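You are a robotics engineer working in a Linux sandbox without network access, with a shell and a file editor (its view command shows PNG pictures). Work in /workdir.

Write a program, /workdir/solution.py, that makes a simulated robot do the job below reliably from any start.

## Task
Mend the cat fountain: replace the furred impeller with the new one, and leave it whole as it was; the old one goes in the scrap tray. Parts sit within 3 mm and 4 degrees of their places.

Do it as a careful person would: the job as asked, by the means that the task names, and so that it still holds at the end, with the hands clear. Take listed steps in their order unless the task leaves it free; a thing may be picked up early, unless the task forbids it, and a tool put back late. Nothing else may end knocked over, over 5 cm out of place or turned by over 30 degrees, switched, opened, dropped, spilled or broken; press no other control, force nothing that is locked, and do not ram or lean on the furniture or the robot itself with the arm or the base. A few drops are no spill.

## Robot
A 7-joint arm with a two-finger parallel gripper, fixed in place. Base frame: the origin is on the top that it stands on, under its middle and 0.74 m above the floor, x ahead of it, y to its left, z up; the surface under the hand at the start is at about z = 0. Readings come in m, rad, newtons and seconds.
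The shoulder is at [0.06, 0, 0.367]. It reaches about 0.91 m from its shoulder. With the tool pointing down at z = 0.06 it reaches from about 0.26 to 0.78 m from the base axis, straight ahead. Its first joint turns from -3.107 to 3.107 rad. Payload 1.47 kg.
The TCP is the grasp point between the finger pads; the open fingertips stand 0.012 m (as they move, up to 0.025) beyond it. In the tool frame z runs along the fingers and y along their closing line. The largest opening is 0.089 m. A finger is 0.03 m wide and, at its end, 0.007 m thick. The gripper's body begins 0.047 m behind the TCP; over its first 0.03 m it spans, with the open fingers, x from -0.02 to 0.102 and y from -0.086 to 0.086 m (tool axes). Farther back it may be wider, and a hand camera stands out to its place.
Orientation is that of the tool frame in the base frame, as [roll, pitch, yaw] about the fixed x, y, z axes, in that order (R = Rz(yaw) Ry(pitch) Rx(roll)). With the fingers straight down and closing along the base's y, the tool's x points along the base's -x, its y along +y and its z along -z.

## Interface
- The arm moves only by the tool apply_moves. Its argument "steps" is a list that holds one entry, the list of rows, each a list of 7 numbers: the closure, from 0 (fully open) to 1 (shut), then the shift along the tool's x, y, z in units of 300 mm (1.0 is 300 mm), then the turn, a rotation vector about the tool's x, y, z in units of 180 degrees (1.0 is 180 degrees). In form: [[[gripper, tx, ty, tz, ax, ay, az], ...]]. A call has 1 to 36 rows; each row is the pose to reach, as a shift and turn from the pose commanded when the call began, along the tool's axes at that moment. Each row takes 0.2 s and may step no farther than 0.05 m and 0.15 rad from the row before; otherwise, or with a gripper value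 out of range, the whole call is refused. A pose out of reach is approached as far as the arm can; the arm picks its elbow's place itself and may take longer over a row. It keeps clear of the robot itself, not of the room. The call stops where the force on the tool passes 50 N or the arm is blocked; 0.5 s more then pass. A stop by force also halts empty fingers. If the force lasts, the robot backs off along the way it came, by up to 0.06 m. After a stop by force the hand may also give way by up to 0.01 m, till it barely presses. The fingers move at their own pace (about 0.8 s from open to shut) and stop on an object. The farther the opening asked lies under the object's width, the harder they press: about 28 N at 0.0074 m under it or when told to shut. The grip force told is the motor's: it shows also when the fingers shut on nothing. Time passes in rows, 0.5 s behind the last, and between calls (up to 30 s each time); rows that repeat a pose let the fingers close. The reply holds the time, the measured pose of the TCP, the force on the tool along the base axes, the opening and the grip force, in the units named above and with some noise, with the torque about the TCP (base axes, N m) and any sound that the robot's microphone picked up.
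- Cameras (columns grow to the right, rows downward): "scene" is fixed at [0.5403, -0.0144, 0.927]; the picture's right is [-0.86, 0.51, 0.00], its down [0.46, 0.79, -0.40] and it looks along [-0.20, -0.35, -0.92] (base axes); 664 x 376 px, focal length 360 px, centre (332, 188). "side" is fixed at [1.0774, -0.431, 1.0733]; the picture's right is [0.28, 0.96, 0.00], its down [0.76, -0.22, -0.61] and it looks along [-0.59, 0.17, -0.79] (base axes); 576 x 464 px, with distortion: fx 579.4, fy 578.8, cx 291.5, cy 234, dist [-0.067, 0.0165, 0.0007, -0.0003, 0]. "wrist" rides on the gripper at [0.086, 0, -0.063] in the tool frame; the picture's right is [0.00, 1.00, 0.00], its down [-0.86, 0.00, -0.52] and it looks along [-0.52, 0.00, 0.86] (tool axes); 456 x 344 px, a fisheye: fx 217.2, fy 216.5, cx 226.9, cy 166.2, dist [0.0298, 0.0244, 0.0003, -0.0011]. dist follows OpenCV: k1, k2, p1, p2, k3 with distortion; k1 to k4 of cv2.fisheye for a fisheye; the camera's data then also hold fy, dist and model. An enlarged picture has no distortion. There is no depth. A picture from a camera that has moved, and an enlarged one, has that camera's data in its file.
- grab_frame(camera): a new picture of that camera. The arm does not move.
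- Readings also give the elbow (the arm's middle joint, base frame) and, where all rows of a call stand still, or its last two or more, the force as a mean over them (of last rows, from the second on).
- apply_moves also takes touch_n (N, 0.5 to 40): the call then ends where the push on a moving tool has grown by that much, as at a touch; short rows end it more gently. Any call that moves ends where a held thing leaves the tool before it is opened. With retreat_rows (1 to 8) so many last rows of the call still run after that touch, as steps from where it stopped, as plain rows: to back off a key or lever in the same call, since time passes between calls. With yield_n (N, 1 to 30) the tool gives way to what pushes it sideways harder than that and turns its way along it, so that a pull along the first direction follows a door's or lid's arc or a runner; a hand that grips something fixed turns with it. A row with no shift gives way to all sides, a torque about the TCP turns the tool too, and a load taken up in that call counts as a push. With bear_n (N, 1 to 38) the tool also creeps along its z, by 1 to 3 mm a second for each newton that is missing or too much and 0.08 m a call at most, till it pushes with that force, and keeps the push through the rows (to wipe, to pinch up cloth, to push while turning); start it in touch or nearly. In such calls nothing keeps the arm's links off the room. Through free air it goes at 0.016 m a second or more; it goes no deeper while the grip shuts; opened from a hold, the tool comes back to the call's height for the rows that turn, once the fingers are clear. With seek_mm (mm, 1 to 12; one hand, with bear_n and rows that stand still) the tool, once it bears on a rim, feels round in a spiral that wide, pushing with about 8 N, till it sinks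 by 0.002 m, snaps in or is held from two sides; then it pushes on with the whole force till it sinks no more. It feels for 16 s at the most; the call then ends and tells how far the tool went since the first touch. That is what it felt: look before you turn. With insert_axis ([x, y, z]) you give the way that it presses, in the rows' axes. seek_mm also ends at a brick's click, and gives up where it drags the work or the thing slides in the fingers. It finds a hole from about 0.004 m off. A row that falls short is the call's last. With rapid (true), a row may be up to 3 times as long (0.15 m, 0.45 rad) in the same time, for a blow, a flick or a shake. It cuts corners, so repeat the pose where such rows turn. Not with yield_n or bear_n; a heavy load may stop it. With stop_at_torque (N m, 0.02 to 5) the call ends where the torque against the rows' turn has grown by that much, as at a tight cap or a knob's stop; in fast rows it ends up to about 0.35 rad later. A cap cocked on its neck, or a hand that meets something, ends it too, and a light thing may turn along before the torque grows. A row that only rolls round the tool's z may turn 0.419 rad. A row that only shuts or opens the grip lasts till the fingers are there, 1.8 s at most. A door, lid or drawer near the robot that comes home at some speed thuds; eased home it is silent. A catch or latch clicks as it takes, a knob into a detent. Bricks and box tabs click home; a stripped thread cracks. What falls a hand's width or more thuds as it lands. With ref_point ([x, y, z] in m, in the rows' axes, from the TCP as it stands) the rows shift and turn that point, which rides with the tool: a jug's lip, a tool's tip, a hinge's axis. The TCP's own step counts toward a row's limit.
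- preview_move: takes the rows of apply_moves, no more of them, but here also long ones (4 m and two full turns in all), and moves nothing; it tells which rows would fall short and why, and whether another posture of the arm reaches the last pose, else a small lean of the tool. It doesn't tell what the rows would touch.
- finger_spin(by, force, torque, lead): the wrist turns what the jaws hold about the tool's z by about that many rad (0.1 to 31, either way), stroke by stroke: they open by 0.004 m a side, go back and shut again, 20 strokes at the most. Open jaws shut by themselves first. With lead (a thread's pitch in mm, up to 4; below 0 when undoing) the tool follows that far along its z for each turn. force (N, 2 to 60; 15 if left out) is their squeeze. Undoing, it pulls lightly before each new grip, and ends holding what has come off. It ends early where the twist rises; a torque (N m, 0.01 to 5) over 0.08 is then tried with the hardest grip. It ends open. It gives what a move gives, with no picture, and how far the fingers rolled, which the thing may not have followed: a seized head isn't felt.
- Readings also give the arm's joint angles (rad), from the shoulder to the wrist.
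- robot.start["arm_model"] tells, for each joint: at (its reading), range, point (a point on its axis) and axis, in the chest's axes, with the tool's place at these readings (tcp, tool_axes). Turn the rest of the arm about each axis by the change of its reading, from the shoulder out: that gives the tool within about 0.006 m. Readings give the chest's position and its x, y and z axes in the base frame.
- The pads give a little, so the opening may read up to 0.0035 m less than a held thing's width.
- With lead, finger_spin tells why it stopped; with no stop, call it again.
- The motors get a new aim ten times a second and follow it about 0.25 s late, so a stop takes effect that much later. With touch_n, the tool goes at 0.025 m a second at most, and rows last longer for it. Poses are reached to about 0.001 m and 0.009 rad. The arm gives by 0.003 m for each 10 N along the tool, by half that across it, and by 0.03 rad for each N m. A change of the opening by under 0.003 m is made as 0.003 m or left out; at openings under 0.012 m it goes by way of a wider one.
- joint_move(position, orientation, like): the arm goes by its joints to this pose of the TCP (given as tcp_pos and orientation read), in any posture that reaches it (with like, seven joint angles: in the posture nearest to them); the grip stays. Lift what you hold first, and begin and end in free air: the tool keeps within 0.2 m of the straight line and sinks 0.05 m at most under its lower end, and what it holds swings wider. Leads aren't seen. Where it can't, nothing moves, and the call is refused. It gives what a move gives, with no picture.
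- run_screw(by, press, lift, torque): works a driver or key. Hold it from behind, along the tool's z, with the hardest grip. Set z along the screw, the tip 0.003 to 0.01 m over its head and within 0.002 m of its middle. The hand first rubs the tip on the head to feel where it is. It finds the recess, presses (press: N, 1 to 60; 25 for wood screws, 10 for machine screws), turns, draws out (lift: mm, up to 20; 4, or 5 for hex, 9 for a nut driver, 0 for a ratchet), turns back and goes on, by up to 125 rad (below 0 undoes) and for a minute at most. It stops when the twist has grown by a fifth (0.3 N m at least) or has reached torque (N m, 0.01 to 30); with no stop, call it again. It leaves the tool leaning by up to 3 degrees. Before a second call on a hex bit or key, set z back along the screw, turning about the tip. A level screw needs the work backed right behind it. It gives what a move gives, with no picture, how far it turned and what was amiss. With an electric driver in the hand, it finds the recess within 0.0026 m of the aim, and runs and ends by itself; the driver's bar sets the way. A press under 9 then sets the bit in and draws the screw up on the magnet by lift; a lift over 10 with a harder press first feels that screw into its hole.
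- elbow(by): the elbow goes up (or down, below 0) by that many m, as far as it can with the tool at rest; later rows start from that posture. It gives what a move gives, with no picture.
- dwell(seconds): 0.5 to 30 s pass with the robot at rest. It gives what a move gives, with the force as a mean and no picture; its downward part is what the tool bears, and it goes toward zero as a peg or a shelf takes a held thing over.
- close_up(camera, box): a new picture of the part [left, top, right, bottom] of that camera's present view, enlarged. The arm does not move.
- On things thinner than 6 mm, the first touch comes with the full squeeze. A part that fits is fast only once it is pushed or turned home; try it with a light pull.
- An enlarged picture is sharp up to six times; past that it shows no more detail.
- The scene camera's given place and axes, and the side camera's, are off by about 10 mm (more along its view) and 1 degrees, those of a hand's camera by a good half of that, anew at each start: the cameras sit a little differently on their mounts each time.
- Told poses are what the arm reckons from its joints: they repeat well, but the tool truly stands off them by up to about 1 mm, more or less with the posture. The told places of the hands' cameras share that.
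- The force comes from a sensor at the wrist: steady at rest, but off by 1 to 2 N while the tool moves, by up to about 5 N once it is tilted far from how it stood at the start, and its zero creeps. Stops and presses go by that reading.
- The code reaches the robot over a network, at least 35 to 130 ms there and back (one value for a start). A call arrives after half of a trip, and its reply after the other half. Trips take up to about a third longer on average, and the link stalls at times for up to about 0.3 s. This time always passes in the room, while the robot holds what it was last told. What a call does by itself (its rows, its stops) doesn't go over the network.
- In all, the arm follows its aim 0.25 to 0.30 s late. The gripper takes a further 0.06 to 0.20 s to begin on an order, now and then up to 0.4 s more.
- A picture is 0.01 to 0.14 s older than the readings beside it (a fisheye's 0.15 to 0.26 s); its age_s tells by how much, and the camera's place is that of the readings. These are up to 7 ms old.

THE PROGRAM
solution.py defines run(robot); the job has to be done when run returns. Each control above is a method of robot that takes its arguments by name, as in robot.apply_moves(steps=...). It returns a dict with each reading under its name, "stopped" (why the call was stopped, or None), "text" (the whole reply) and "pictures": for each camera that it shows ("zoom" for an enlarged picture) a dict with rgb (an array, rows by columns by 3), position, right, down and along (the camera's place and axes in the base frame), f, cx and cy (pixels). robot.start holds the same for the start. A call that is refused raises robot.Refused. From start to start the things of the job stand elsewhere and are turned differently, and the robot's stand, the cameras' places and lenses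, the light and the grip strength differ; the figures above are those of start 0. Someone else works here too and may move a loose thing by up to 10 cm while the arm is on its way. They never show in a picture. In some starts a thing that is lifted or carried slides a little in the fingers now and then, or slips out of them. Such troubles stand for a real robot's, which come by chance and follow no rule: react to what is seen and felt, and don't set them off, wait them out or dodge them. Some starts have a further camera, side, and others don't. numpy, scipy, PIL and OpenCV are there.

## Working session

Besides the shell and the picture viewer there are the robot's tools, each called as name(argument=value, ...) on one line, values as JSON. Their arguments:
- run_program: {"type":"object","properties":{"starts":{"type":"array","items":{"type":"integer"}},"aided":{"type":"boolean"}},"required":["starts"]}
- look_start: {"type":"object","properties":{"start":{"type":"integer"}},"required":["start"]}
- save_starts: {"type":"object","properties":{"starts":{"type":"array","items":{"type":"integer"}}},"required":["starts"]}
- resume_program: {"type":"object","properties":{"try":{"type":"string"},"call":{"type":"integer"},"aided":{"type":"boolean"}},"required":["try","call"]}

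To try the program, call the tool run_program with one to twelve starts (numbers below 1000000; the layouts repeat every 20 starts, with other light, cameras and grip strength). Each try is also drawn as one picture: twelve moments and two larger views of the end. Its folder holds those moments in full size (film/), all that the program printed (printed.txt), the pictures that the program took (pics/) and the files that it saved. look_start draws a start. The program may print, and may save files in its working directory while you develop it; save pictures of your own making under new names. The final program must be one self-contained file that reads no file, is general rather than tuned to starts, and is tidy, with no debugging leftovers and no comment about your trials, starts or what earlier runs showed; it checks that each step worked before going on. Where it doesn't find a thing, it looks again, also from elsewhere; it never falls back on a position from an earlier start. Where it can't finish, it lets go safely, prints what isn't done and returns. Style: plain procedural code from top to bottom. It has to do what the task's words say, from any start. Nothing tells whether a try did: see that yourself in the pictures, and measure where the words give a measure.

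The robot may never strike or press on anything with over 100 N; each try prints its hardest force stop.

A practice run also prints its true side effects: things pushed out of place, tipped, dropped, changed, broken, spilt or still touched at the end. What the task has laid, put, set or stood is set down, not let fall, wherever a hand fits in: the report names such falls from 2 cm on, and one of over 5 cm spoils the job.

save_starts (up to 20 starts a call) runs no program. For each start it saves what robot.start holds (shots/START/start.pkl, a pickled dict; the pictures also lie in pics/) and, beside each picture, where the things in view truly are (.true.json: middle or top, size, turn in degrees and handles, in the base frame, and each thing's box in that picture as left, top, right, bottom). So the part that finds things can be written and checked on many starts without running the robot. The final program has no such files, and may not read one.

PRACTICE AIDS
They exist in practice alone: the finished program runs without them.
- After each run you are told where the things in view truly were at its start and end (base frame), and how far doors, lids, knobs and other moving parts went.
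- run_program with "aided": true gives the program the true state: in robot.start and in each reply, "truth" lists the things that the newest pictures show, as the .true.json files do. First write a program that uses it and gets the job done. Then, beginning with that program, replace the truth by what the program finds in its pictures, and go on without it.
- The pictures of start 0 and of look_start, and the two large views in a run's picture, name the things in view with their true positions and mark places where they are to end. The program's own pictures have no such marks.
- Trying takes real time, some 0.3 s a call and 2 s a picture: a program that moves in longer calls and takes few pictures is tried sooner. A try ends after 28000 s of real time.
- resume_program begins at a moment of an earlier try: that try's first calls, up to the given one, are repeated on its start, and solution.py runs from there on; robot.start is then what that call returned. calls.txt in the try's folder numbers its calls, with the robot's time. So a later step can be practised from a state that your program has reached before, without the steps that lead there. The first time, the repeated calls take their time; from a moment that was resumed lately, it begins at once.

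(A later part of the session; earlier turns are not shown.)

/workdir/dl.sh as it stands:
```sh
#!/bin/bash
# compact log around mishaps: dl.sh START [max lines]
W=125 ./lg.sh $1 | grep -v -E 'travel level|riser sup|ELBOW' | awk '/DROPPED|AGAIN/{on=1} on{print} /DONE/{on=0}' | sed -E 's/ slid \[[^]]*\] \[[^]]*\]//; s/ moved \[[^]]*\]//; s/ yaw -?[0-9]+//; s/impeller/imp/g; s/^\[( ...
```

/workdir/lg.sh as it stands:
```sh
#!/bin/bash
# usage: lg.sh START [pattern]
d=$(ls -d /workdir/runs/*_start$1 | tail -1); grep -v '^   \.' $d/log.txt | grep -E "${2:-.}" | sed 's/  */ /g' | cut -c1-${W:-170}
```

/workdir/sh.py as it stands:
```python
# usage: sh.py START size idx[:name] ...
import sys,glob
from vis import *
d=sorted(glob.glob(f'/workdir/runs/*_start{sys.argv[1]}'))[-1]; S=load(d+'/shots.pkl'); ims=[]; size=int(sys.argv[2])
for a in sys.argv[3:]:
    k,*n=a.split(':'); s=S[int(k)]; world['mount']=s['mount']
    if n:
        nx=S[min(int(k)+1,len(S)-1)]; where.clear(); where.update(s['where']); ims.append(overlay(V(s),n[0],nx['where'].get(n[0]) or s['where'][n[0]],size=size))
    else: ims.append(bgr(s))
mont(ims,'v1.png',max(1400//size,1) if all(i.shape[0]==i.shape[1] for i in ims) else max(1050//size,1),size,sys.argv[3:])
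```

run_program(starts=[164,151,154,155,156,157,158,162,163,165,166,167], aided=true)

```text
start 164: the program ran to its end; ended at 524 s after 308 calls; force stops 0; side effects: none; picture: runs/029_start164/film.png
truly, at the start (base frame, m): fountain basin middle [0.428, 0.099, 0.036], turned 13.0 degrees; new impeller middle [0.307, -0.094, 0.014], turned -26.0 degrees; drinking dish middle [0.428, 0.099, 0.079], turned 13.0 degrees; flower spout middle [0.428, 0.099, 0.108], turned 13.0 degrees; scrap tray inside top [0.76, 0.12, 0.004], turned 180.0 degrees; jade cutting middle [0.68, -0.06, 0.094], turned -163.0 degrees
truly, at the end (base frame, m): fountain basin middle [0.428, 0.1, 0.036], turned 13.0 degrees; new impeller middle [0.428, 0.1, 0.028], turned 11.0 degrees; drinking dish middle [0.428, 0.099, 0.079], turned 13.0 degrees; flower spout middle [0.428, 0.1, 0.108], turned 13.0 degrees; furred impeller middle [0.762, 0.12, 0.018], turned 91.0 degrees; scrap tray inside top [0.76, 0.12, 0.004], turned 180.0 degrees; cat fountain leaflet middle [0.448, 0.36, 0.133], turned -9.0 degrees
t 524 {'PUSH': 1, 'search': 2}

start 151: the program ran to its end; ended at 462 s after 273 calls; force stops 0; side effects: cf impeller on the floor; picture: runs/029_start151/film.png
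truly, at the start (base frame, m): fountain basin middle [0.408, -0.346, 0.036], turned 120.0 degrees; new impeller middle [0.651, -0.251, 0.014], turned -162.0 degrees; drinking dish middle [0.408, -0.346, 0.079], turned 120.0 degrees; flower spout middle [0.408, -0.346, 0.108], turned 120.0 degrees; scrap tray inside top [0.191, -0.148, 0.004], turned -45.0 degrees; jade cutting middle [0.375, -0.078, 0.094], turned -27.0 degrees; scrap tray middle [0.191, -0.148, 0.011], turned 135.0 degrees
truly, at the end (base frame, m): fountain basin middle [0.408, -0.345, 0.036], turned 120.0 degrees; new impeller middle [0.919, -0.02, -0.726], turned 64.0 degrees; filter carrier middle [0.609, -0.389, 0.063], turned 132.0 degrees; drinking dish middle [0.609, -0.387, 0.013], turned 132.0 degrees; flower spout middle [0.468, -0.527, 0.016], turned 117.0 degrees; pump cover middle [0.528, -0.267, 0.045], turned 166.0 degrees; furred impeller middle [0.206, -0.164, 0.018], turned 135.0 degrees; scrap tray inside top [0.191, -0.148, 0.004], turned -45.0 degrees; jade cutting middle [0.375, -0.078, 0.094], turned -27.0 degrees
Stopped: the new impeller was not found. Not done: new impeller to the seat, cover to the seat, carrier to the seat, filter to the seat, dish to the seat, spout to the seat
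t 462 {'AGAIN': 1, 'left the tool': 1, 'search': 14}

start 154: the program ran to its end; ended at 568 s after 331 calls; force stops 0; side effects: none; picture: runs/029_start154/film.png
truly, at the start (base frame, m): fountain basin middle [0.343, 0.352, 0.036], turned 111.0 degrees; new impeller middle [0.156, 0.472, 0.014], turned -159.0 degrees; drinking dish middle [0.343, 0.352, 0.079], turned 111.0 degrees; flower spout middle [0.343, 0.352, 0.108], turned 111.0 degrees; scrap tray inside top [0.18, 0.66, 0.004], turned -90.0 degrees; jade cutting middle [0.36, 0.58, 0.094], turned -73.0 degrees; cat fountain leaflet middle [-0.003, 0.442, 0.133], turned 93.0 degrees
truly, at the end (base frame, m): fountain basin middle [0.336, 0.345, 0.036], turned 111.0 degrees; new impeller middle [0.336, 0.344, 0.028], turned -129.0 degrees; drinking dish middle [0.337, 0.345, 0.079], turned 111.0 degrees; flower spout middle [0.335, 0.344, 0.108], turned 110.0 degrees; furred impeller middle [0.181, 0.661, 0.018], turned 61.0 degrees; scrap tray inside top [0.18, 0.66, 0.004], turned -90.0 degrees; jade cutting middle [0.36, 0.58, 0.094], turned -73.0 degrees
t 568 {'PUSH': 1, 'SEEK': 1, 'search': 2}

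start 155: the program ran to its end; ended at 443 s after 318 calls; force stops 0; side effects: none; picture: runs/029_start155/film.png
truly, at the start (base frame, m): fountain basin middle [0.527, -0.262, 0.036], turned 122.0 degrees; new impeller middle [0.362, -0.289, 0.014], turned 109.0 degrees; drinking dish middle [0.527, -0.262, 0.079], turned 122.0 degrees; flower spout middle [0.527, -0.262, 0.108], turned 122.0 degrees; scrap tray inside top [0.191, -0.148, 0.004], turned -45.0 degrees; cat fountain leaflet middle [0.323, -0.509, 0.133], turned 121.0 degrees; cedar ring middle [0.021, -0.262, 0.008], turned -136.0 degrees; scrap tray middle [0.191, -0.148, 0.011], turned 135.0 degrees
truly, at the end (base frame, m): fountain basin middle [0.527, -0.261, 0.036], turned 122.0 degrees; new impeller middle [0.527, -0.262, 0.028], turned 63.0 degrees; drinking dish middle [0.527, -0.261, 0.079], turned 123.0 degrees; flower spout middle [0.527, -0.261, 0.108], turned 122.0 degrees; furred impeller middle [0.19, -0.147, 0.018], turned 135.0 degrees; scrap tray inside top [0.191, -0.148, 0.004], turned -45.0 degrees; jade cutting middle [0.375, -0.078, 0.094], turned -27.0 degrees
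t 443 {'PUSH': 1, 'SEEK': 1, 'search': 2}

start 156: the program ran to its end; ended at 517 s after 336 calls; force stops 0; side effects: none; picture: runs/029_start156/film.png
truly, at the start (base frame, m): fountain basin middle [0.417, -0.438, 0.036], turned 136.0 degrees; new impeller middle [0.436, -0.596, 0.014], turned 157.0 degrees; drinking dish middle [0.417, -0.438, 0.079], turned 136.0 degrees; flower spout middle [0.417, -0.438, 0.108], turned 136.0 degrees; scrap tray inside top [0.085, -0.325, 0.004], turned -45.0 degrees; jade cutting middle [0.269, -0.255, 0.094], turned -27.0 degrees; scrap tray middle [0.085, -0.325, 0.011], turned 135.0 degrees; cat fountain leaflet middle [0.228, -0.72, 0.133], turned 115.0 degrees
truly, at the end (base frame, m): fountain basin middle [0.416, -0.439, 0.036], turned 136.0 degrees; new impeller middle [0.416, -0.44, 0.028], turned -165.0 degrees; drinking dish middle [0.416, -0.44, 0.079], turned 137.0 degrees; flower spout middle [0.416, -0.44, 0.108], turned 136.0 degrees; furred impeller middle [0.086, -0.324, 0.018], turned 106.0 degrees; scrap tray inside top [0.085, -0.325, 0.004], turned -45.0 degrees; jade cutting middle [0.269, -0.255, 0.094], turned -27.0 degrees
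t 517 {'PUSH': 3, 'SEEK': 1, 'search': 2}

start 157: the program ran to its end; ended at 524 s after 334 calls; force stops 0; side effects: none; picture: runs/029_start157/film.png
truly, at the start (base frame, m): fountain basin middle [0.22, -0.593, 0.036], turned 116.0 degrees; new impeller middle [0.103, -0.774, 0.014], turned -84.0 degrees; drinking dish middle [0.22, -0.593, 0.079], turned 116.0 degrees; flower spout middle [0.22, -0.593, 0.108], turned 116.0 degrees; scrap tray inside top [0.13, -0.29, 0.004], turned -90.0 degrees; jade cutting middle [0.31, -0.37, 0.094], turned -73.0 degrees; scrap tray middle [0.13, -0.29, 0.011], turned 90.0 degrees
truly, at the end (base frame, m): fountain basin middle [0.22, -0.587, 0.036], turned 114.0 degrees; new impeller middle [0.22, -0.587, 0.028], turned 1.0 degrees; drinking dish middle [0.22, -0.587, 0.079], turned 116.0 degrees; flower spout middle [0.22, -0.588, 0.108], turned 116.0 degrees; furred impeller middle [0.128, -0.29, 0.018], turned 163.0 degrees; scrap tray inside top [0.13, -0.29, 0.004], turned -90.0 degrees; jade cutting middle [0.31, -0.37, 0.094], turned -73.0 degrees; cat fountain leaflet middle [-0.083, -0.625, 0.133], turned 86.0 degrees
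t 524 {'PUSH': 3, 'SEEK': 1, 'search': 2}

start 158: the program ran to its end; ended at 480 s after 319 calls; force stops 0; side effects: none; picture: runs/029_start158/film.png
truly, at the start (base frame, m): fountain basin middle [0.424, -0.294, 0.036], turned 136.0 degrees; new impeller middle [0.243, -0.257, 0.014], turned -158.0 degrees; drinking dish middle [0.424, -0.294, 0.079], turned 136.0 degrees; flower spout middle [0.424, -0.294, 0.108], turned 136.0 degrees; scrap tray inside top [0.085, -0.184, 0.004], turned -45.0 degrees; cat fountain leaflet middle [0.236, -0.495, 0.133], turned 126.0 degrees; jade cutting middle [0.269, -0.113, 0.094], turned -27.0 degrees; scrap tray middle [0.085, -0.184, 0.011], turned 135.0 degrees
truly, at the end (base frame, m): fountain basin middle [0.424, -0.294, 0.036], turned 136.0 degrees; new impeller middle [0.424, -0.295, 0.028], turned -104.0 degrees; drinking dish middle [0.424, -0.294, 0.079], turned 136.0 degrees; flower spout middle [0.424, -0.295, 0.108], turned 136.0 degrees; furred impeller middle [0.086, -0.183, 0.018], turned 75.0 degrees; scrap tray inside top [0.085, -0.184, 0.004], turned -45.0 degrees; cat fountain leaflet middle [0.236, -0.495, 0.133], turned 126.0 degrees; jade cutting middle [0.269, -0.113, 0.094], turned -27.0 degrees
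t 480 {'PUSH': 2, 'search': 2}

start 162: the program ran to its end; ended at 431 s after 305 calls; force stops 0; side effects: none; picture: runs/029_start162/film.png
truly, at the start (base frame, m): fountain basin middle [0.173, -0.491, 0.036], turned 59.0 degrees; new impeller middle [0.204, -0.655, 0.014], turned -109.0 degrees; drinking dish middle [0.173, -0.491, 0.079], turned 59.0 degrees; flower spout middle [0.173, -0.491, 0.108], turned 59.0 degrees; scrap tray inside top [0.08, -0.19, 0.004], turned -90.0 degrees; cat fountain leaflet middle [-0.121, -0.576, 0.133], turned 96.0 degrees; jade cutting middle [0.26, -0.27, 0.094], turned -73.0 degrees; scrap tray middle [0.08, -0.19, 0.011], turned 90.0 degrees
truly, at the end (base frame, m): fountain basin middle [0.173, -0.491, 0.036], turned 59.0 degrees; new impeller middle [0.173, -0.492, 0.028], turned -60.0 degrees; drinking dish middle [0.173, -0.492, 0.079], turned 59.0 degrees; flower spout middle [0.173, -0.492, 0.108], turned 58.0 degrees; furred impeller middle [0.08, -0.189, 0.018], turned 29.0 degrees; scrap tray inside top [0.08, -0.19, 0.004], turned -90.0 degrees; jade cutting middle [0.26, -0.27, 0.094], turned -73.0 degrees; cat fountain leaflet middle [-0.121, -0.576, 0.133], turned 96.0 degrees
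t 431 {'PUSH': 1, 'SEEK': 1, 'search': 2}

start 163: the program ran to its end; ended at 449 s after 319 calls; force stops 0; side effects: none; picture: runs/029_start163/film.png
truly, at the start (base frame, m): fountain basin middle [0.485, -0.378, 0.036], turned -172.0 degrees; new impeller middle [0.58, -0.578, 0.014], turned -168.0 degrees; drinking dish middle [0.485, -0.378, 0.079], turned -172.0 degrees; flower spout middle [0.485, -0.378, 0.108], turned -172.0 degrees; scrap tray inside top [0.191, -0.148, 0.004], turned -45.0 degrees; cat fountain leaflet middle [0.207, -0.458, 0.133], turned 138.0 degrees; cedar ring middle [0.021, -0.262, 0.008], turned -136.0 degrees; scrap tray middle [0.191, -0.148, 0.011], turned 135.0 degrees
truly, at the end (base frame, m): fountain basin middle [0.485, -0.379, 0.036], turned -173.0 degrees; new impeller middle [0.485, -0.38, 0.028], turned -113.0 degrees; drinking dish middle [0.486, -0.38, 0.079], turned -172.0 degrees; flower spout middle [0.486, -0.379, 0.108], turned -172.0 degrees; furred impeller middle [0.206, -0.163, 0.018], turned -165.0 degrees; scrap tray inside top [0.191, -0.148, 0.004], turned -45.0 degrees; cat fountain leaflet middle [0.207, -0.458, 0.133], turned 138.0 degrees
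t 449 {'PUSH': 2, 'SEEK': 1, 'search': 2}

start 165: the program ran to its end; ended at 421 s after 303 calls; force stops 0; side effects: none; picture: runs/029_start165/film.png
truly, at the start (base frame, m): fountain basin middle [0.175, -0.526, 0.036], turned 40.0 degrees; new impeller middle [0.258, -0.734, 0.014], turned 120.0 degrees; drinking dish middle [0.175, -0.526, 0.079], turned 40.0 degrees; flower spout middle [0.175, -0.526, 0.108], turned 40.0 degrees; scrap tray inside top [0.08, -0.19, 0.004], turned -90.0 degrees; cat fountain leaflet middle [-0.185, -0.498, 0.133], turned 101.0 degrees
truly, at the end (base frame, m): fountain basin middle [0.175, -0.526, 0.036], turned 40.0 degrees; new impeller middle [0.175, -0.527, 0.028], turned 151.0 degrees; drinking dish middle [0.175, -0.526, 0.079], turned 40.0 degrees; flower spout middle [0.175, -0.527, 0.108], turned 41.0 degrees; furred impeller middle [0.08, -0.188, 0.018], turned 30.0 degrees; scrap tray inside top [0.08, -0.19, 0.004], turned -90.0 degrees; jade cutting middle [0.26, -0.27, 0.094], turned -72.0 degrees
t 421 {'search': 2}

start 166: the program ran to its end; ended at 534 s after 358 calls; force stops 0; side effects: none; picture: runs/029_start166/film.png
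truly, at the start (base frame, m): fountain basin middle [0.443, -0.317, 0.036], turned 147.0 degrees; new impeller middle [0.613, -0.142, 0.014], turned 110.0 degrees; drinking dish middle [0.443, -0.317, 0.079], turned 147.0 degrees; flower spout middle [0.443, -0.317, 0.108], turned 147.0 degrees; scrap tray inside top [0.191, -0.078, 0.004], turned -45.0 degrees; cat fountain leaflet middle [0.267, -0.481, 0.133], turned 133.0 degrees
truly, at the end (base frame, m): fountain basin middle [0.444, -0.316, 0.036], turned 148.0 degrees; new impeller middle [0.444, -0.316, 0.028], turned -92.0 degrees; drinking dish middle [0.444, -0.316, 0.079], turned 147.0 degrees; flower spout middle [0.444, -0.317, 0.108], turned 147.0 degrees; furred impeller middle [0.199, -0.085, 0.018], turned 135.0 degrees; scrap tray inside top [0.191, -0.078, 0.004], turned -45.0 degrees; cat fountain leaflet middle [0.267, -0.481, 0.133], turned 133.0 degrees
t 534 {'AGAIN': 1, 'PUSH': 3, 'search': 3}

start 167: the program ran to its end; ended at 521 s after 347 calls; force stops 0; side effects: none; picture: runs/029_start167/film.png
truly, at the start (base frame, m): fountain basin middle [0.363, 0.381, 0.036], turned -146.0 degrees; new impeller middle [0.414, 0.701, 0.014], turned -163.0 degrees; drinking dish middle [0.363, 0.381, 0.079], turned -146.0 degrees; flower spout middle [0.363, 0.381, 0.108], turned -146.0 degrees; scrap tray inside top [0.184, 0.156, 0.004], turned 45.0 degrees; jade cutting middle [0.114, 0.339, 0.094], turned 62.0 degrees
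truly, at the end (base frame, m): fountain basin middle [0.365, 0.379, 0.036], turned -146.0 degrees; new impeller middle [0.365, 0.379, 0.028], turned 153.0 degrees; drinking dish middle [0.365, 0.379, 0.079], turned -146.0 degrees; flower spout middle [0.365, 0.38, 0.108], turned -146.0 degrees; furred impeller middle [0.2, 0.171, 0.018], turned -136.0 degrees; scrap tray inside top [0.184, 0.156, 0.004], turned 45.0 degrees; jade cutting middle [0.114, 0.339, 0.094], turned 62.0 degrees
t 521 {'PUSH': 1, 'search': 2}
```

```bash
cd /workdir && awk '/DONE old impeller tray/{on=1} on{print} /AGAIN/{if(on) exit}' runs/029_start151/log.txt | cut -c1-330; echo; awk '/DONE old impeller tray/{on=1} on{print} /SET new/{if(on) exit}' runs/027_start151/log.txt | cut -c1-130; python sh.py 151 340 39 40 41 42 43 44; ./dl.sh 166 3
```

```text
[263.3 #40] DONE old impeller tray ERR [0.6 0.4 -0.5] yaw 0 tilt 0/0
[263.3 #40] plan new impeller seat cost 0.72 lean 0.00 [ 0.409 -0.345  0.014] tilt 0.0
[263.3 #40] travel level 0.290 short 0.008
   . 265.8 [0.2095, -0.1685, 0.2903] F [0.1, 0.0, -0.4] w 0.0376 0.0 q [-0.4, -0.8, -0.4, 2.8, -0.3, 1.3, 0.2] 
   . 269.0 [0.6533, -0.2534, 0.2889] F [0.0, -0.3, 0.1] w 0.0416 0.0 q [-0.2, 0.7, -0.3, 1.2, 0.2, 1.3, -0.9] 
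   . 278.8 [0.652, -0.2523, 0.0685] F [0.18, -0.38, -0.34] w 0.0416 0.0 q [-0.2, 1.0, -0.2, 1.4, 0.3, 0.8, -0.9] 
[278.8 #41] confirm new impeller sup 0.89 moved [-0.3 -0.2 -0. ] ERR [1.0 -0.1 -0.5] yaw -0 tilt 0/0
   . 279.7 [0.6521, -0.2522, 0.0699] F [0.0, -0.3, -0.2] w 0.0416 0.0 q [-0.2, 1.0, -0.2, 1.4, 0.3, 0.8, -0.9] 
   . 281.4 [0.6513, -0.2518, 0.0412] F [0.1, -0.3, -0.2] w 0.0416 0.1 q [-0.2, 1.0, -0.2, 1.4, 0.3, 0.8, -0.9] 
   . 282.6 [0.6523, -0.2518, 0.0403] F [0.35, -0.29, -0.04] w 0.0416 0.1 q [-0.2, 1.0, -0.2, 1.4, 0.3, 0.8, -1.0] 
   . 283.8 [0.6525, -0.2507, 0.0405] F [0.2, -0.3, -0.12] w 0.0416 0.0 q [-0.2, 1.0, -0.2, 1.4, 0.3, 0.8, -1.0] 
   . 285.0 [0.6524, -0.2517, 0.0403] F [0.02, -0.32, -0.13] w 0.0416 0.0 q [-0.2, 1.0, -0.2, 1.4, 0.3, 0.8, -1.0] 
[285.0 #42] confirm new impeller sup 0.90 moved [-0.1  0.1  0. ] ERR [0.9 0.0 -0.5] yaw -0 tilt 0/0
   . 286.3 [0.6524, -0.2517, 0.0403] F [0.04, -0.33, -0.11] w 0.022 28.2 q [-0.2, 1.0, -0.2, 1.4, 0.3, 0.8, -1.0] 
   . 287.7 [0.6518, -0.2515, 0.055] F [0.0, -0.3, -0.2] w 0.022 28.1 q [-0.2, 1.0, -0.2, 1.4, 0.3, 0.8, -1.0] 
[287.7 #42] travel level 0.445 short 0.006
   . 289.3 [0.6479, -0.2491, 0.1625] F [-0.1, -0.5, -0.3] w 0.0091 0.0 q [-0.2, 0.8, -0.3, 1.4, 0.2, 1.0, -0.9] stopped in row 4: the held thing left the tool; the commande
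   . 290.9 [0.6471, -0.2493, 0.1829] F [-0.1, -0.3, -0.4] w 0.0091 0.1 q [-0.2, 0.7, -0.3, 1.4, 0.2, 1.0, -0.9]  heard: thud
[290.9 #42] AGAIN new impeller seat new impeller

[264.3 #40] DONE old impeller tray ERR [1.6 -0.6 -0.5] yaw 0 tilt 0/0
[264.3 #40] plan new impeller seat cost 0.73 lean 0.00 [ 0.409 -0.345  0.014] tilt 0.0
[264.3 #40] travel level 0.280 short 0.008
   . 266.6 [0.2105, -0.1692, 0.28] F [0.1, -0.1, -0.1] w 0.038 0.0 q [-0.4, -0.8, -0.4, 2.8, -0.3, 1.3, -0.0] 
   . 269.8 [0.6523, -0.2523, 0.2793] F [0.1, -0.3, -0.1] w 0.0424 0.1 q [-0.2, 0.7, -0.3, 1.3, 0.2, 1.2, -0.9] 
   . 279.2 [0.6519, -0.2513, 0.0694] F [0.29, -0.41, -0.09] w 0.042 0.0 q [-0.2, 1.0, -0.2, 1.4, 0.2, 0.8, -0.9] 
[279.2 #41] confirm new impeller sup 0.91 moved [-0.2 -0.4 -0. ] ERR [1.1 -0.3 -0.5] yaw -0 tilt 0/0
   . 280.1 [0.6519, -0.2514, 0.0695] F [0.2, -0.3, -0.1] w 0.042 0.1 q [-0.2, 1.0, -0.2, 1.4, 0.2, 0.8, -0.9] 
   . 281.8 [0.6521, -0.2509, 0.0418] F [0.4, -0.1, -0.6] w 0.0424 0.1 q [-0.3, 1.0, -0.2, 1.4, 0.2, 0.8, -0.9] 
   . 283.0 [0.6522, -0.251, 0.0402] F [0.4, -0.27, -0.06] w 0.042 0.0 q [-0.3, 1.0, -0.2, 1.4, 0.2, 0.8, -0.9] 
[283.0 #42] confirm new impeller sup 0.91 moved [-0.4  0.2  0. ] ERR [0.7 -0.2 -0.5] yaw -0 tilt 0/0
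   . 284.5 [0.6517, -0.2522, 0.0404] F [0.24, -0.36, -0.03] w 0.0217 28.2 q [-0.3, 1.0, -0.2, 1.4, 0.2, 0.8, -0.9] 
   . 285.9 [0.6518, -0.2516, 0.0546] F [0.0, -0.4, -0.3] w 0.0217 27.9 q [-0.3, 1.0, -0.2, 1.4, 0.2, 0.8, -0.9] 
[285.9 #42] travel level 0.145 short 0.007
   . 287.4 [0.6516, -0.2514, 0.1455] F [0.0, -0.2, -0.1] w 0.0217 27.8 q [-0.2, 0.8, -0.2, 1.4, 0.2, 0.9, -0.9] 
   . 290.2 [0.4083, -0.3449, 0.1449] F [-0.4, 0.0, -0.6] w 0.0217 27.7 q [-0.2, 0.4, -0.6, 2.1, 0.4, 0.7, -0.1] 
   . 291.6 [0.4077, -0.3451, 0.1336] F [0.13, -0.28, -0.21] w 0.0217 28.0 q [-0.2, 0.5, -0.6, 2.1, 0.4, 0.7, -0.1] 
   . 292.6 [0.4084, -0.3454, 0.1345] F [0.1, -0.3, -0.2] w 0.0217 27.7 q [-0.3, 0.4, -0.5, 2.1, 0.3, 0.6, -0.1]  out of reach, app
[292.6 #42] ELBOW [0.16 0.07 0.24] [0.16 0.05 0.25]
[292.6 #43] in hand new impeller sup 0.92 slid [-0.1 -1.3 -1. ] [1.2 1.  1.3] ERR [1.6 0.2 0.6] yaw -1 tilt 1/1
[292.6 #43] confirm pump sup 0.85 moved [ 0.5 -0.2  0. ] ERR [1.1 0.4 0.0] yaw 0 tilt 0/0
   . 294.1 [0.4085, -0.3465, 0.1229] F [-0.05, -0.3, -0.08] w 0.0217 28.0 q [-0.3, 0.5, -0.5, 2.1, 0.3, 0.6, -0.1] 
   . 295.5 [0.4084, -0.3462, 0.1229] F [0.04, -0.11, 0.05] w 0.0217 27.3 q [-0.3, 0.5, -0.5, 2.1, 0.3, 0.6, -0.1] 
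   . 298.7 [0.4085, -0.3459, 0.058] F [0.3, -0.5, -0.2] w 0.0217 27.8 q [-0.4, 0.6, -0.4, 2.1, 0.4, 0.5, -0.1] 
   . 300.4 [0.4087, -0.3459, 0.0542] F [0.1, -0.4, 0.1] w 0.0217 27.8 q [-0.4, 0.6, -0.4, 2.1, 0.4, 0.5, -0.1] stopped in row 6: t
[300.4 #43] SET new impeller seat 0.0008
[340 #45] AGAIN cover seat cover
[352 #49] search cover [ 0.6 -0.442 0.044] best 0.75 ERR [0.6 -1.0 0.8] tilt 0/0
[352 #49] plan cover seat cost 0.13 lean 0.00 [ 0.444 -0.316 0.019] tilt 0.0
```

View /workdir/v1.png

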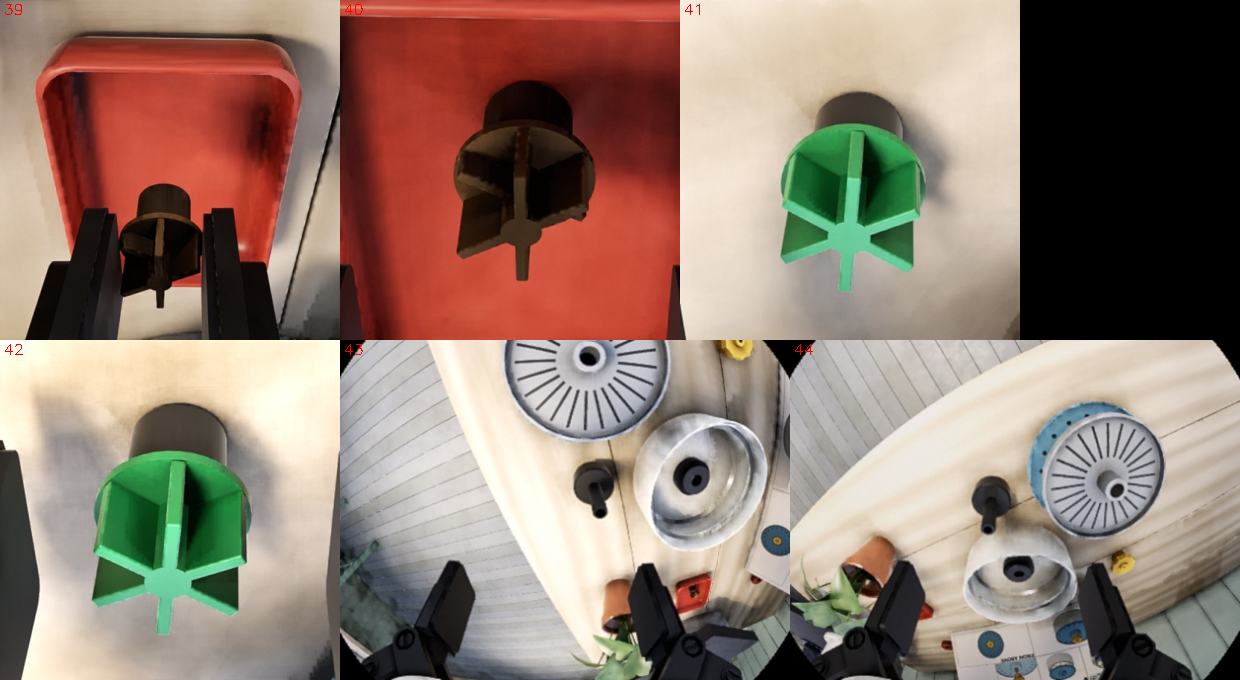

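```bash
cd /workdir; ls; wc -l fin/*.py; cat fin/a_head.py fin/b_move.py
```

```text
G.json
a.png
ba.py
build.sh
data.py
dl.sh
e.py
ed.py
ev.pkl
fin
fin_bak4
info.txt
lg.sh
lib0.py
maps.pkl
mont.py
mounts.pkl
mounts2.pkl
moves.py
o_cover.txt
o_newimpeller.txt
o_pump.txt
o_spout.txt
ortho.py
pics
rec.pkl
rec2.pkl
rep.sh
runs
sh.py
shots
solution.py
src
start0
surv.pkl
sv.py
sv2.py
t1.py
t_align.py
t_bas.py
t_bias.py
t_c2.py
t_cand.py
t_disc.py
t_ev.py
t_ev2.py
t_ev3.py
t_fin.py
t_hand.py
t_inv.py
t_leaf.py
t_leaf2.py
t_map.py
t_mod.py
t_mov.py
t_plan.py
t_rec.py
t_rec2.py
t_slid.py
t_srch.py
t_sup.py
t_wood.py
t_world.py
t_x.py
t_yaw.py
truth.py
v1.png
v2.png
vis.py
  131 fin/a_head.py
  160 fin/b_move.py
   75 fin/c_shapes.py
  280 fin/d_see.py
  187 fin/f_bench.py
  253 fin/g_plan.py
  194 fin/h_look.py
  296 fin/i_job.py
   46 fin/z_debug.py
   24 fin/zz_drop.py
   21 fin/zz_moved.py
   26 fin/zz_probe.py
 1693 total
"""Mend the cat fountain: take it apart, swap the impeller, put it together again."""
from contextlib import suppress

import cv2
import numpy as np
from scipy import ndimage
from scipy.spatial.transform import Rotation

# The things, in metres. seat: height of the foot in the whole fountain; body: height of its wide part;
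# width: where the fingers take it; tip: height of the fingertips over the foot; waist: where they take it
# when it has fallen over; ribs: edges that they go between; fold: its turning symmetry (0: round);
# tint: weights of log red, green and blue that make it stand out; spot: size of its patch of that tint.
PARTS = {
    'spout': dict(seat=0.092, height=0.031, body=0.031, radius=0.0235, width=0.0463, tip=0.010, waist=0.025,
                  ribs=10, fold=10, tint=(0, 1, -1.2), spot=0.013),
    'dish': dict(seat=0.066, height=0.026, body=0.014, radius=0.090, width=0.0495, tip=0.0130,
                 floor=0.010, fold=18, tint=(-1, 0.5, 1), spot=0.045),
    'filter': dict(seat=0.053, height=0.022, body=0.009, radius=0.066, width=0.039, tip=0.0115,
                   floor=0.009, fold=6, tint=(-1.2, 1.2, -0.2), spot=0.014),
    'carrier': dict(seat=0.050, height=0.030, body=0.013, radius=0.081, width=0.027, tip=0.010,
                    floor=0.0035, fold=24, tint=(-0.8, -0.4, 0.2), spot=0.04, spot_tint=(-1.5, 0, 1.2)),
    'cover': dict(seat=0.019, height=0.089, body=0.028, radius=0.026, width=0.016, tip=0.040, waist=0.052,
                  fold=0, tint=(-0.3, -0.3, 0), spot=0.016),
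    'old impeller': dict(seat=0.014, height=0.027, body=0.027, radius=0.011, width=0.022, tip=0.0155, waist=0.020,
                         ribs=6, fold=2, tint=(-1, 0.2, -0.1), basin_tint=(1.4, 0, -1.6),
                         spot=0.007, spot_tint=(0.3, 0.3, -1)),
    'new impeller': dict(seat=0.014, height=0.027, body=0.027, radius=0.011, width=0.022, tip=0.0155, waist=0.020,
                         ribs=6, fold=6, tint=(-1, 0.6, 0), spot=0.007),
    'pump': dict(seat=0.0, height=0.027, body=0.027, radius=0.026, width=0.043,
                 fold=0, tint=(-0.3, -0.3, 0), spot=0.016),
    'riser': dict(seat=0.092, height=0.016, radius=0.008, fold=0, tint=(-0.3, -0.3, 0)),
    'tray': dict(height=0.022, radius=0.068, fold=2, tint=(0.8, -1, 0), spot=0.028),
}
STACK = ('cover', 'carrier', 'filter', 'dish', 'spout')
DISCS = ('carrier', 'filter', 'dish')
BASIN_RADIUS, BASIN_BORE, BASIN_HEIGHT, BASIN_FLOOR = 0.088, 0.078, 0.072, 0.006
LEAFLET_WIDTH, LEAFLET_HEIGHT, LEAFLET_SLOPE = 0.42, 0.266, 0.55
BENCH_DEPTH = 0.72
TRAY_INSIDE, TRAY_OUTSIDE, TRAY_FLOOR = np.array([0.050, 0.035]), np.array([0.055, 0.040]), 0.004

OPENING = 0.0887
CAMERA = np.array([0.086, 0.0, -0.063])    # in tool axes
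SHOULDER = np.array([0.06, 0.0, 0.367])
STAND_LOW, STAND_HIGH = np.array([-0.135, -0.145, 0.0]), np.array([0.145, 0.205, 0.1])
LOOKOUT_HEIGHT = 0.41
UP, FLAT = np.array([0.0, 0.0, 1.0]), np.array([1.0, 1.0, 0.0])
CELL, GRID = 0.01, (141, 141, 30)

arm = {}      # the robot, its commanded pose and opening, what it holds and how, and its last reply
world = {}    # what is known of the bench and of the wrist camera's mount
where = {}    # name -> (foot position, rotation), for the things that are not in the hand
seated = []   # what is in the fountain, from the pump up


class Stuck(Exception):
    """A step cannot be finished."""


    """A step went amiss and is to be tried again."""


# ---------------------------------------------------------------- geometry

def rot(vector):
    return Rotation.from_rotvec(vector).as_matrix()


def rot_z(angle):
    return rot(np.multiply.outer(angle, UP))


def wrap(angle, period=2 * np.pi):
    return (angle + period / 2) % period - period / 2


def tilt(R):
    return np.arccos(np.clip(R[2, 2], -1, 1))


def upright(name, R):
    """Whether a thing stands flat: the wider it is, the less it may lean."""
    return tilt(R) < min(0.1, 0.004 / PARTS[name]['radius'])


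def apart(a, b):
    """Distance between places, on the level."""
    return np.linalg.norm((a - b)[..., :2], axis=-1)


def heading(R):
    return np.arctan2(R[..., 1, 0], R[..., 0, 0])


def bearing(p):
    """Direction of a place as seen from the arm's first joint."""
    return np.arctan2(p[..., 1] - SHOULDER[1], p[..., 0] - SHOULDER[0])


def radial(p):
    """Distance of a place from the arm's first joint, on the level."""
    return apart(p, SHOULDER)


def facing(R):
    """The way that the camera's side of a tool faces, from the fingers' closing line."""
    return np.arctan2(R[..., 0, 1], -R[..., 1, 1])


def joint_gap(*gaps):
    """Distance from a body, given the distances from its faces along axes at right angles."""
    gaps = np.array(gaps)
    return np.linalg.norm(np.maximum(gaps, 0), axis=0) + np.minimum(gaps.max(axis=0), 0)


def cylinder_gap(points, pose, radius, height, bore=-1.0):
    x, y, z = np.moveaxis((points - pose[0]) @ pose[1], -1, 0)
    out = np.hypot(x, y)
    return joint_gap(np.maximum(out - radius, bore - out), np.maximum(z - height, -z))


def tool_down(yaw, lean=0.0):
    """Fingers down, camera towards yaw; lean swings the fingertips to the camera's side."""
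    return rot_z(yaw) @ rot([0.0, -lean, 0.0]) @ np.diag([1.0, -1.0, -1.0])


def fingertip(width):
    """How far the fingertips stand beyond the TCP at this opening."""
    return np.sqrt(0.055 ** 2 - (width / 2 - 0.0089) ** 2) - 0.030


# ---------------------------------------------------------------- moving

def measured():
    reply = arm['reply']
    return np.array(reply['tcp_pos']), Rotation.from_euler('xyz', reply['orientation']).as_matrix()


def force():
    reply = arm['reply']
    return np.array(reply.get('mean force', reply['ft_force']))


def holding():
    return arm['held'] and arm['reply']['grip_width'] > arm['width'] + 0.004


def heard(sound):
    return any(line.startswith('heard') and sound in line for line in arm['reply']['text'].split('\n'))


def follow(poses, **options):
    """Run through tool poses, one a row. False if the arm stopped or fell short."""
    for first in range(0, len(poses), 36):
        chunk = poses[first:first + 36]
        p0, R0 = arm['p'], arm['R']
        closure = np.clip(1 - arm['width'] / OPENING, 0, 1)
        rows = [[closure, *(R0.T @ (p - p0) / 0.3), *(Rotation.from_matrix(R0.T @ R).as_rotvec() / np.pi)]
                for p, R in chunk]
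        reply = arm['reply'] = arm['robot'].apply_moves(steps=[np.array(rows).tolist()], **options)
        arm['p'], arm['R'] = chunk[-1]
        log(reply)  #DEBUG
        if reply['stopped'] or 'out of reach' in reply['text']:
            arm['p'], arm['R'] = measured()
            return False
    return True


def catch_up():
    """In free air the arm stands where it was sent, so its readings correct the record of that."""
    p, R = measured()
    arm['p'] = arm['p'] + 0.5 * (p - arm['p'])
    arm['R'] = arm['R'] @ rot(0.5 * Rotation.from_matrix(arm['R'].T @ R).as_rotvec())


def move(p, R=None, step=0.03, rest=1, **options):
    """A straight move, then some rows at rest."""
    p0, R0 = arm['p'], arm['R']
    turn = Rotation.from_matrix(R0.T @ (R0 if R is None else R)).as_rotvec()
    count = int(max(np.linalg.norm(p - p0) / step, np.linalg.norm(turn) / 0.12)) + 1
    shares = [*np.linspace(0, 1, count + 1)[1:], *[1.0] * rest]
    return follow([(p0 + (p - p0) * s, R0 @ rot(turn * s)) for s in shares], **options)


def settle(p, R, within=0.0006):
    """Move to a pose close by, and correct until the readings agree with it."""
    for _ in range(3):
        catch_up()
        move(p, R, step=0.01, rest=2)
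        if np.linalg.norm(p - measured()[0]) < within:
            break


def shift_up(by, **options):
    return move(arm['p'] + by * UP, **options)


def set_fingers(width):
    arm['width'] = width
    follow([(arm['p'], arm['R'])])


def wrist_point(p, R):
    """Where the forearm ends, for tool poses in rows."""
    z = R[..., 2]
    out = p - 0.247 * z - SHOULDER
    out = out - z * np.sum(out * z, axis=-1, keepdims=True)
    return p - 0.247 * z - 0.076 * out / np.linalg.norm(out, axis=-1, keepdims=True)


def stretch(p, R):
    return np.linalg.norm(wrist_point(p, R) - SHOULDER, axis=-1)


def within_reach(p, R):
    """A tool pose, drawn in towards the arm's foot if it is too far out."""
    return p - 1.2 * max(stretch(p, R) - 0.64, 0) * (p - SHOULDER) * FLAT / radial(p), R


def swing(start, end, count):
    """Poses from one tool pose to another that keep off the arm's foot and the wrist's stops."""
    (p0, R0), (p1, R1) = start, end
    b0 = bearing(p0)
    sweep = bearing(p1) - b0
    spin = sweep + wrap(facing(R1) - bearing(p1)) - wrap(facing(R0) - b0)
    lean = Rotation.from_matrix(R0.T @ rot_z(-spin) @ R1).as_rotvec()
    least = min(radial(p0), radial(p1), 0.3)
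    poses = []
    for s in np.linspace(0, 1, count + 1)[1:]:
        p = p0 + (p1 - p0) * s
        p = p + (p - SHOULDER) * FLAT * max(0.0, least / radial(p) - 1)
        poses.append(within_reach(p, rot_z(spin * s) @ R0 @ rot(lean * s)))
    return poses


def glide(start, end):
    """swing() in as many rows as a smooth move takes."""
    fine = [start] + swing(start, end, 20)
    length = max(max(np.linalg.norm(b[0] - a[0]) / 0.035, Rotation.from_matrix(a[1].T @ b[1]).magnitude() / 0.13)
                 for a, b in zip(fine, fine[1:]))
    return swing(start, end, int(20 * length) + 1)


def sweep_to(p, R):
    path = glide((arm['p'], arm['R']), (p, R))
    return follow(path + path[-1:] * 2)


def lookout(way, out=0.3, aside=0.0, lean=0.3):
    """A tool pose high over the bench, so far out along a bearing and so far aside of it."""
    p = SHOULDER * FLAT + rot_z(way) @ [out, aside, LOOKOUT_HEIGHT]
    return p, tool_down(bearing(p), lean)


def rise():
    if arm['p'][2] < LOOKOUT_HEIGHT - 0.01:
        outward = (arm['p'] - SHOULDER) * FLAT / radial(arm['p'])
        shift_up(min(0.1, LOOKOUT_HEIGHT - arm['p'][2]), rest=0)
        move(arm['p'] * FLAT + LOOKOUT_HEIGHT * UP - outward * max(radial(arm['p']) - 0.55, 0))


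def raise_elbow():
    """Turns of the hand make the elbow sag to one side; bring it back up, with the tool at rest in free air."""
    elbow = np.array(arm['reply']['elbow']) - SHOULDER
    if abs((elbow @ rot_z(bearing(arm['p'])))[1]) > 0.07:
        with suppress(arm['robot'].Refused):
            arm['reply'] = arm['robot'].elbow(by=0.3)
            log(arm['reply'])  #DEBUG
            note('ELBOW', (elbow @ rot_z(bearing(arm['p']))).round(2), ((np.array(arm['reply']['elbow']) - SHOULDER) @ rot_z(bearing(arm['p']))).round(2))  #DEBUG


def twisted():
    joints = arm['reply']['joint angles']
    return abs(joints[2]) > 1.5 or abs(joints[4]) > 1.8


def untwist(way):
    """Go to the lookout on a bearing and bring the arm into its plain posture there."""
    rise()
    move(arm['p'], rot_z(np.clip(arm['reply']['joint angles'][6], -0.4, 0.4)) @ arm['R'], rest=0)
    p, R = lookout(way, 0.4)
    if not sweep_to(p, R) or twisted():
        with suppress(arm['robot'].Refused):
            note('JOINT MOVE')  #DEBUG
            arm['reply'] = arm['robot'].joint_move(
                position=p.tolist(), orientation=Rotation.from_matrix(R).as_euler('xyz').tolist(),
                like=[float(way), -0.1, 0, 1.6, 0, 1.1, 0])
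            log(arm['reply'])  #DEBUG
            arm['p'], arm['R'] = measured()
            move(p, R, rest=2)
    raise_elbow()
```

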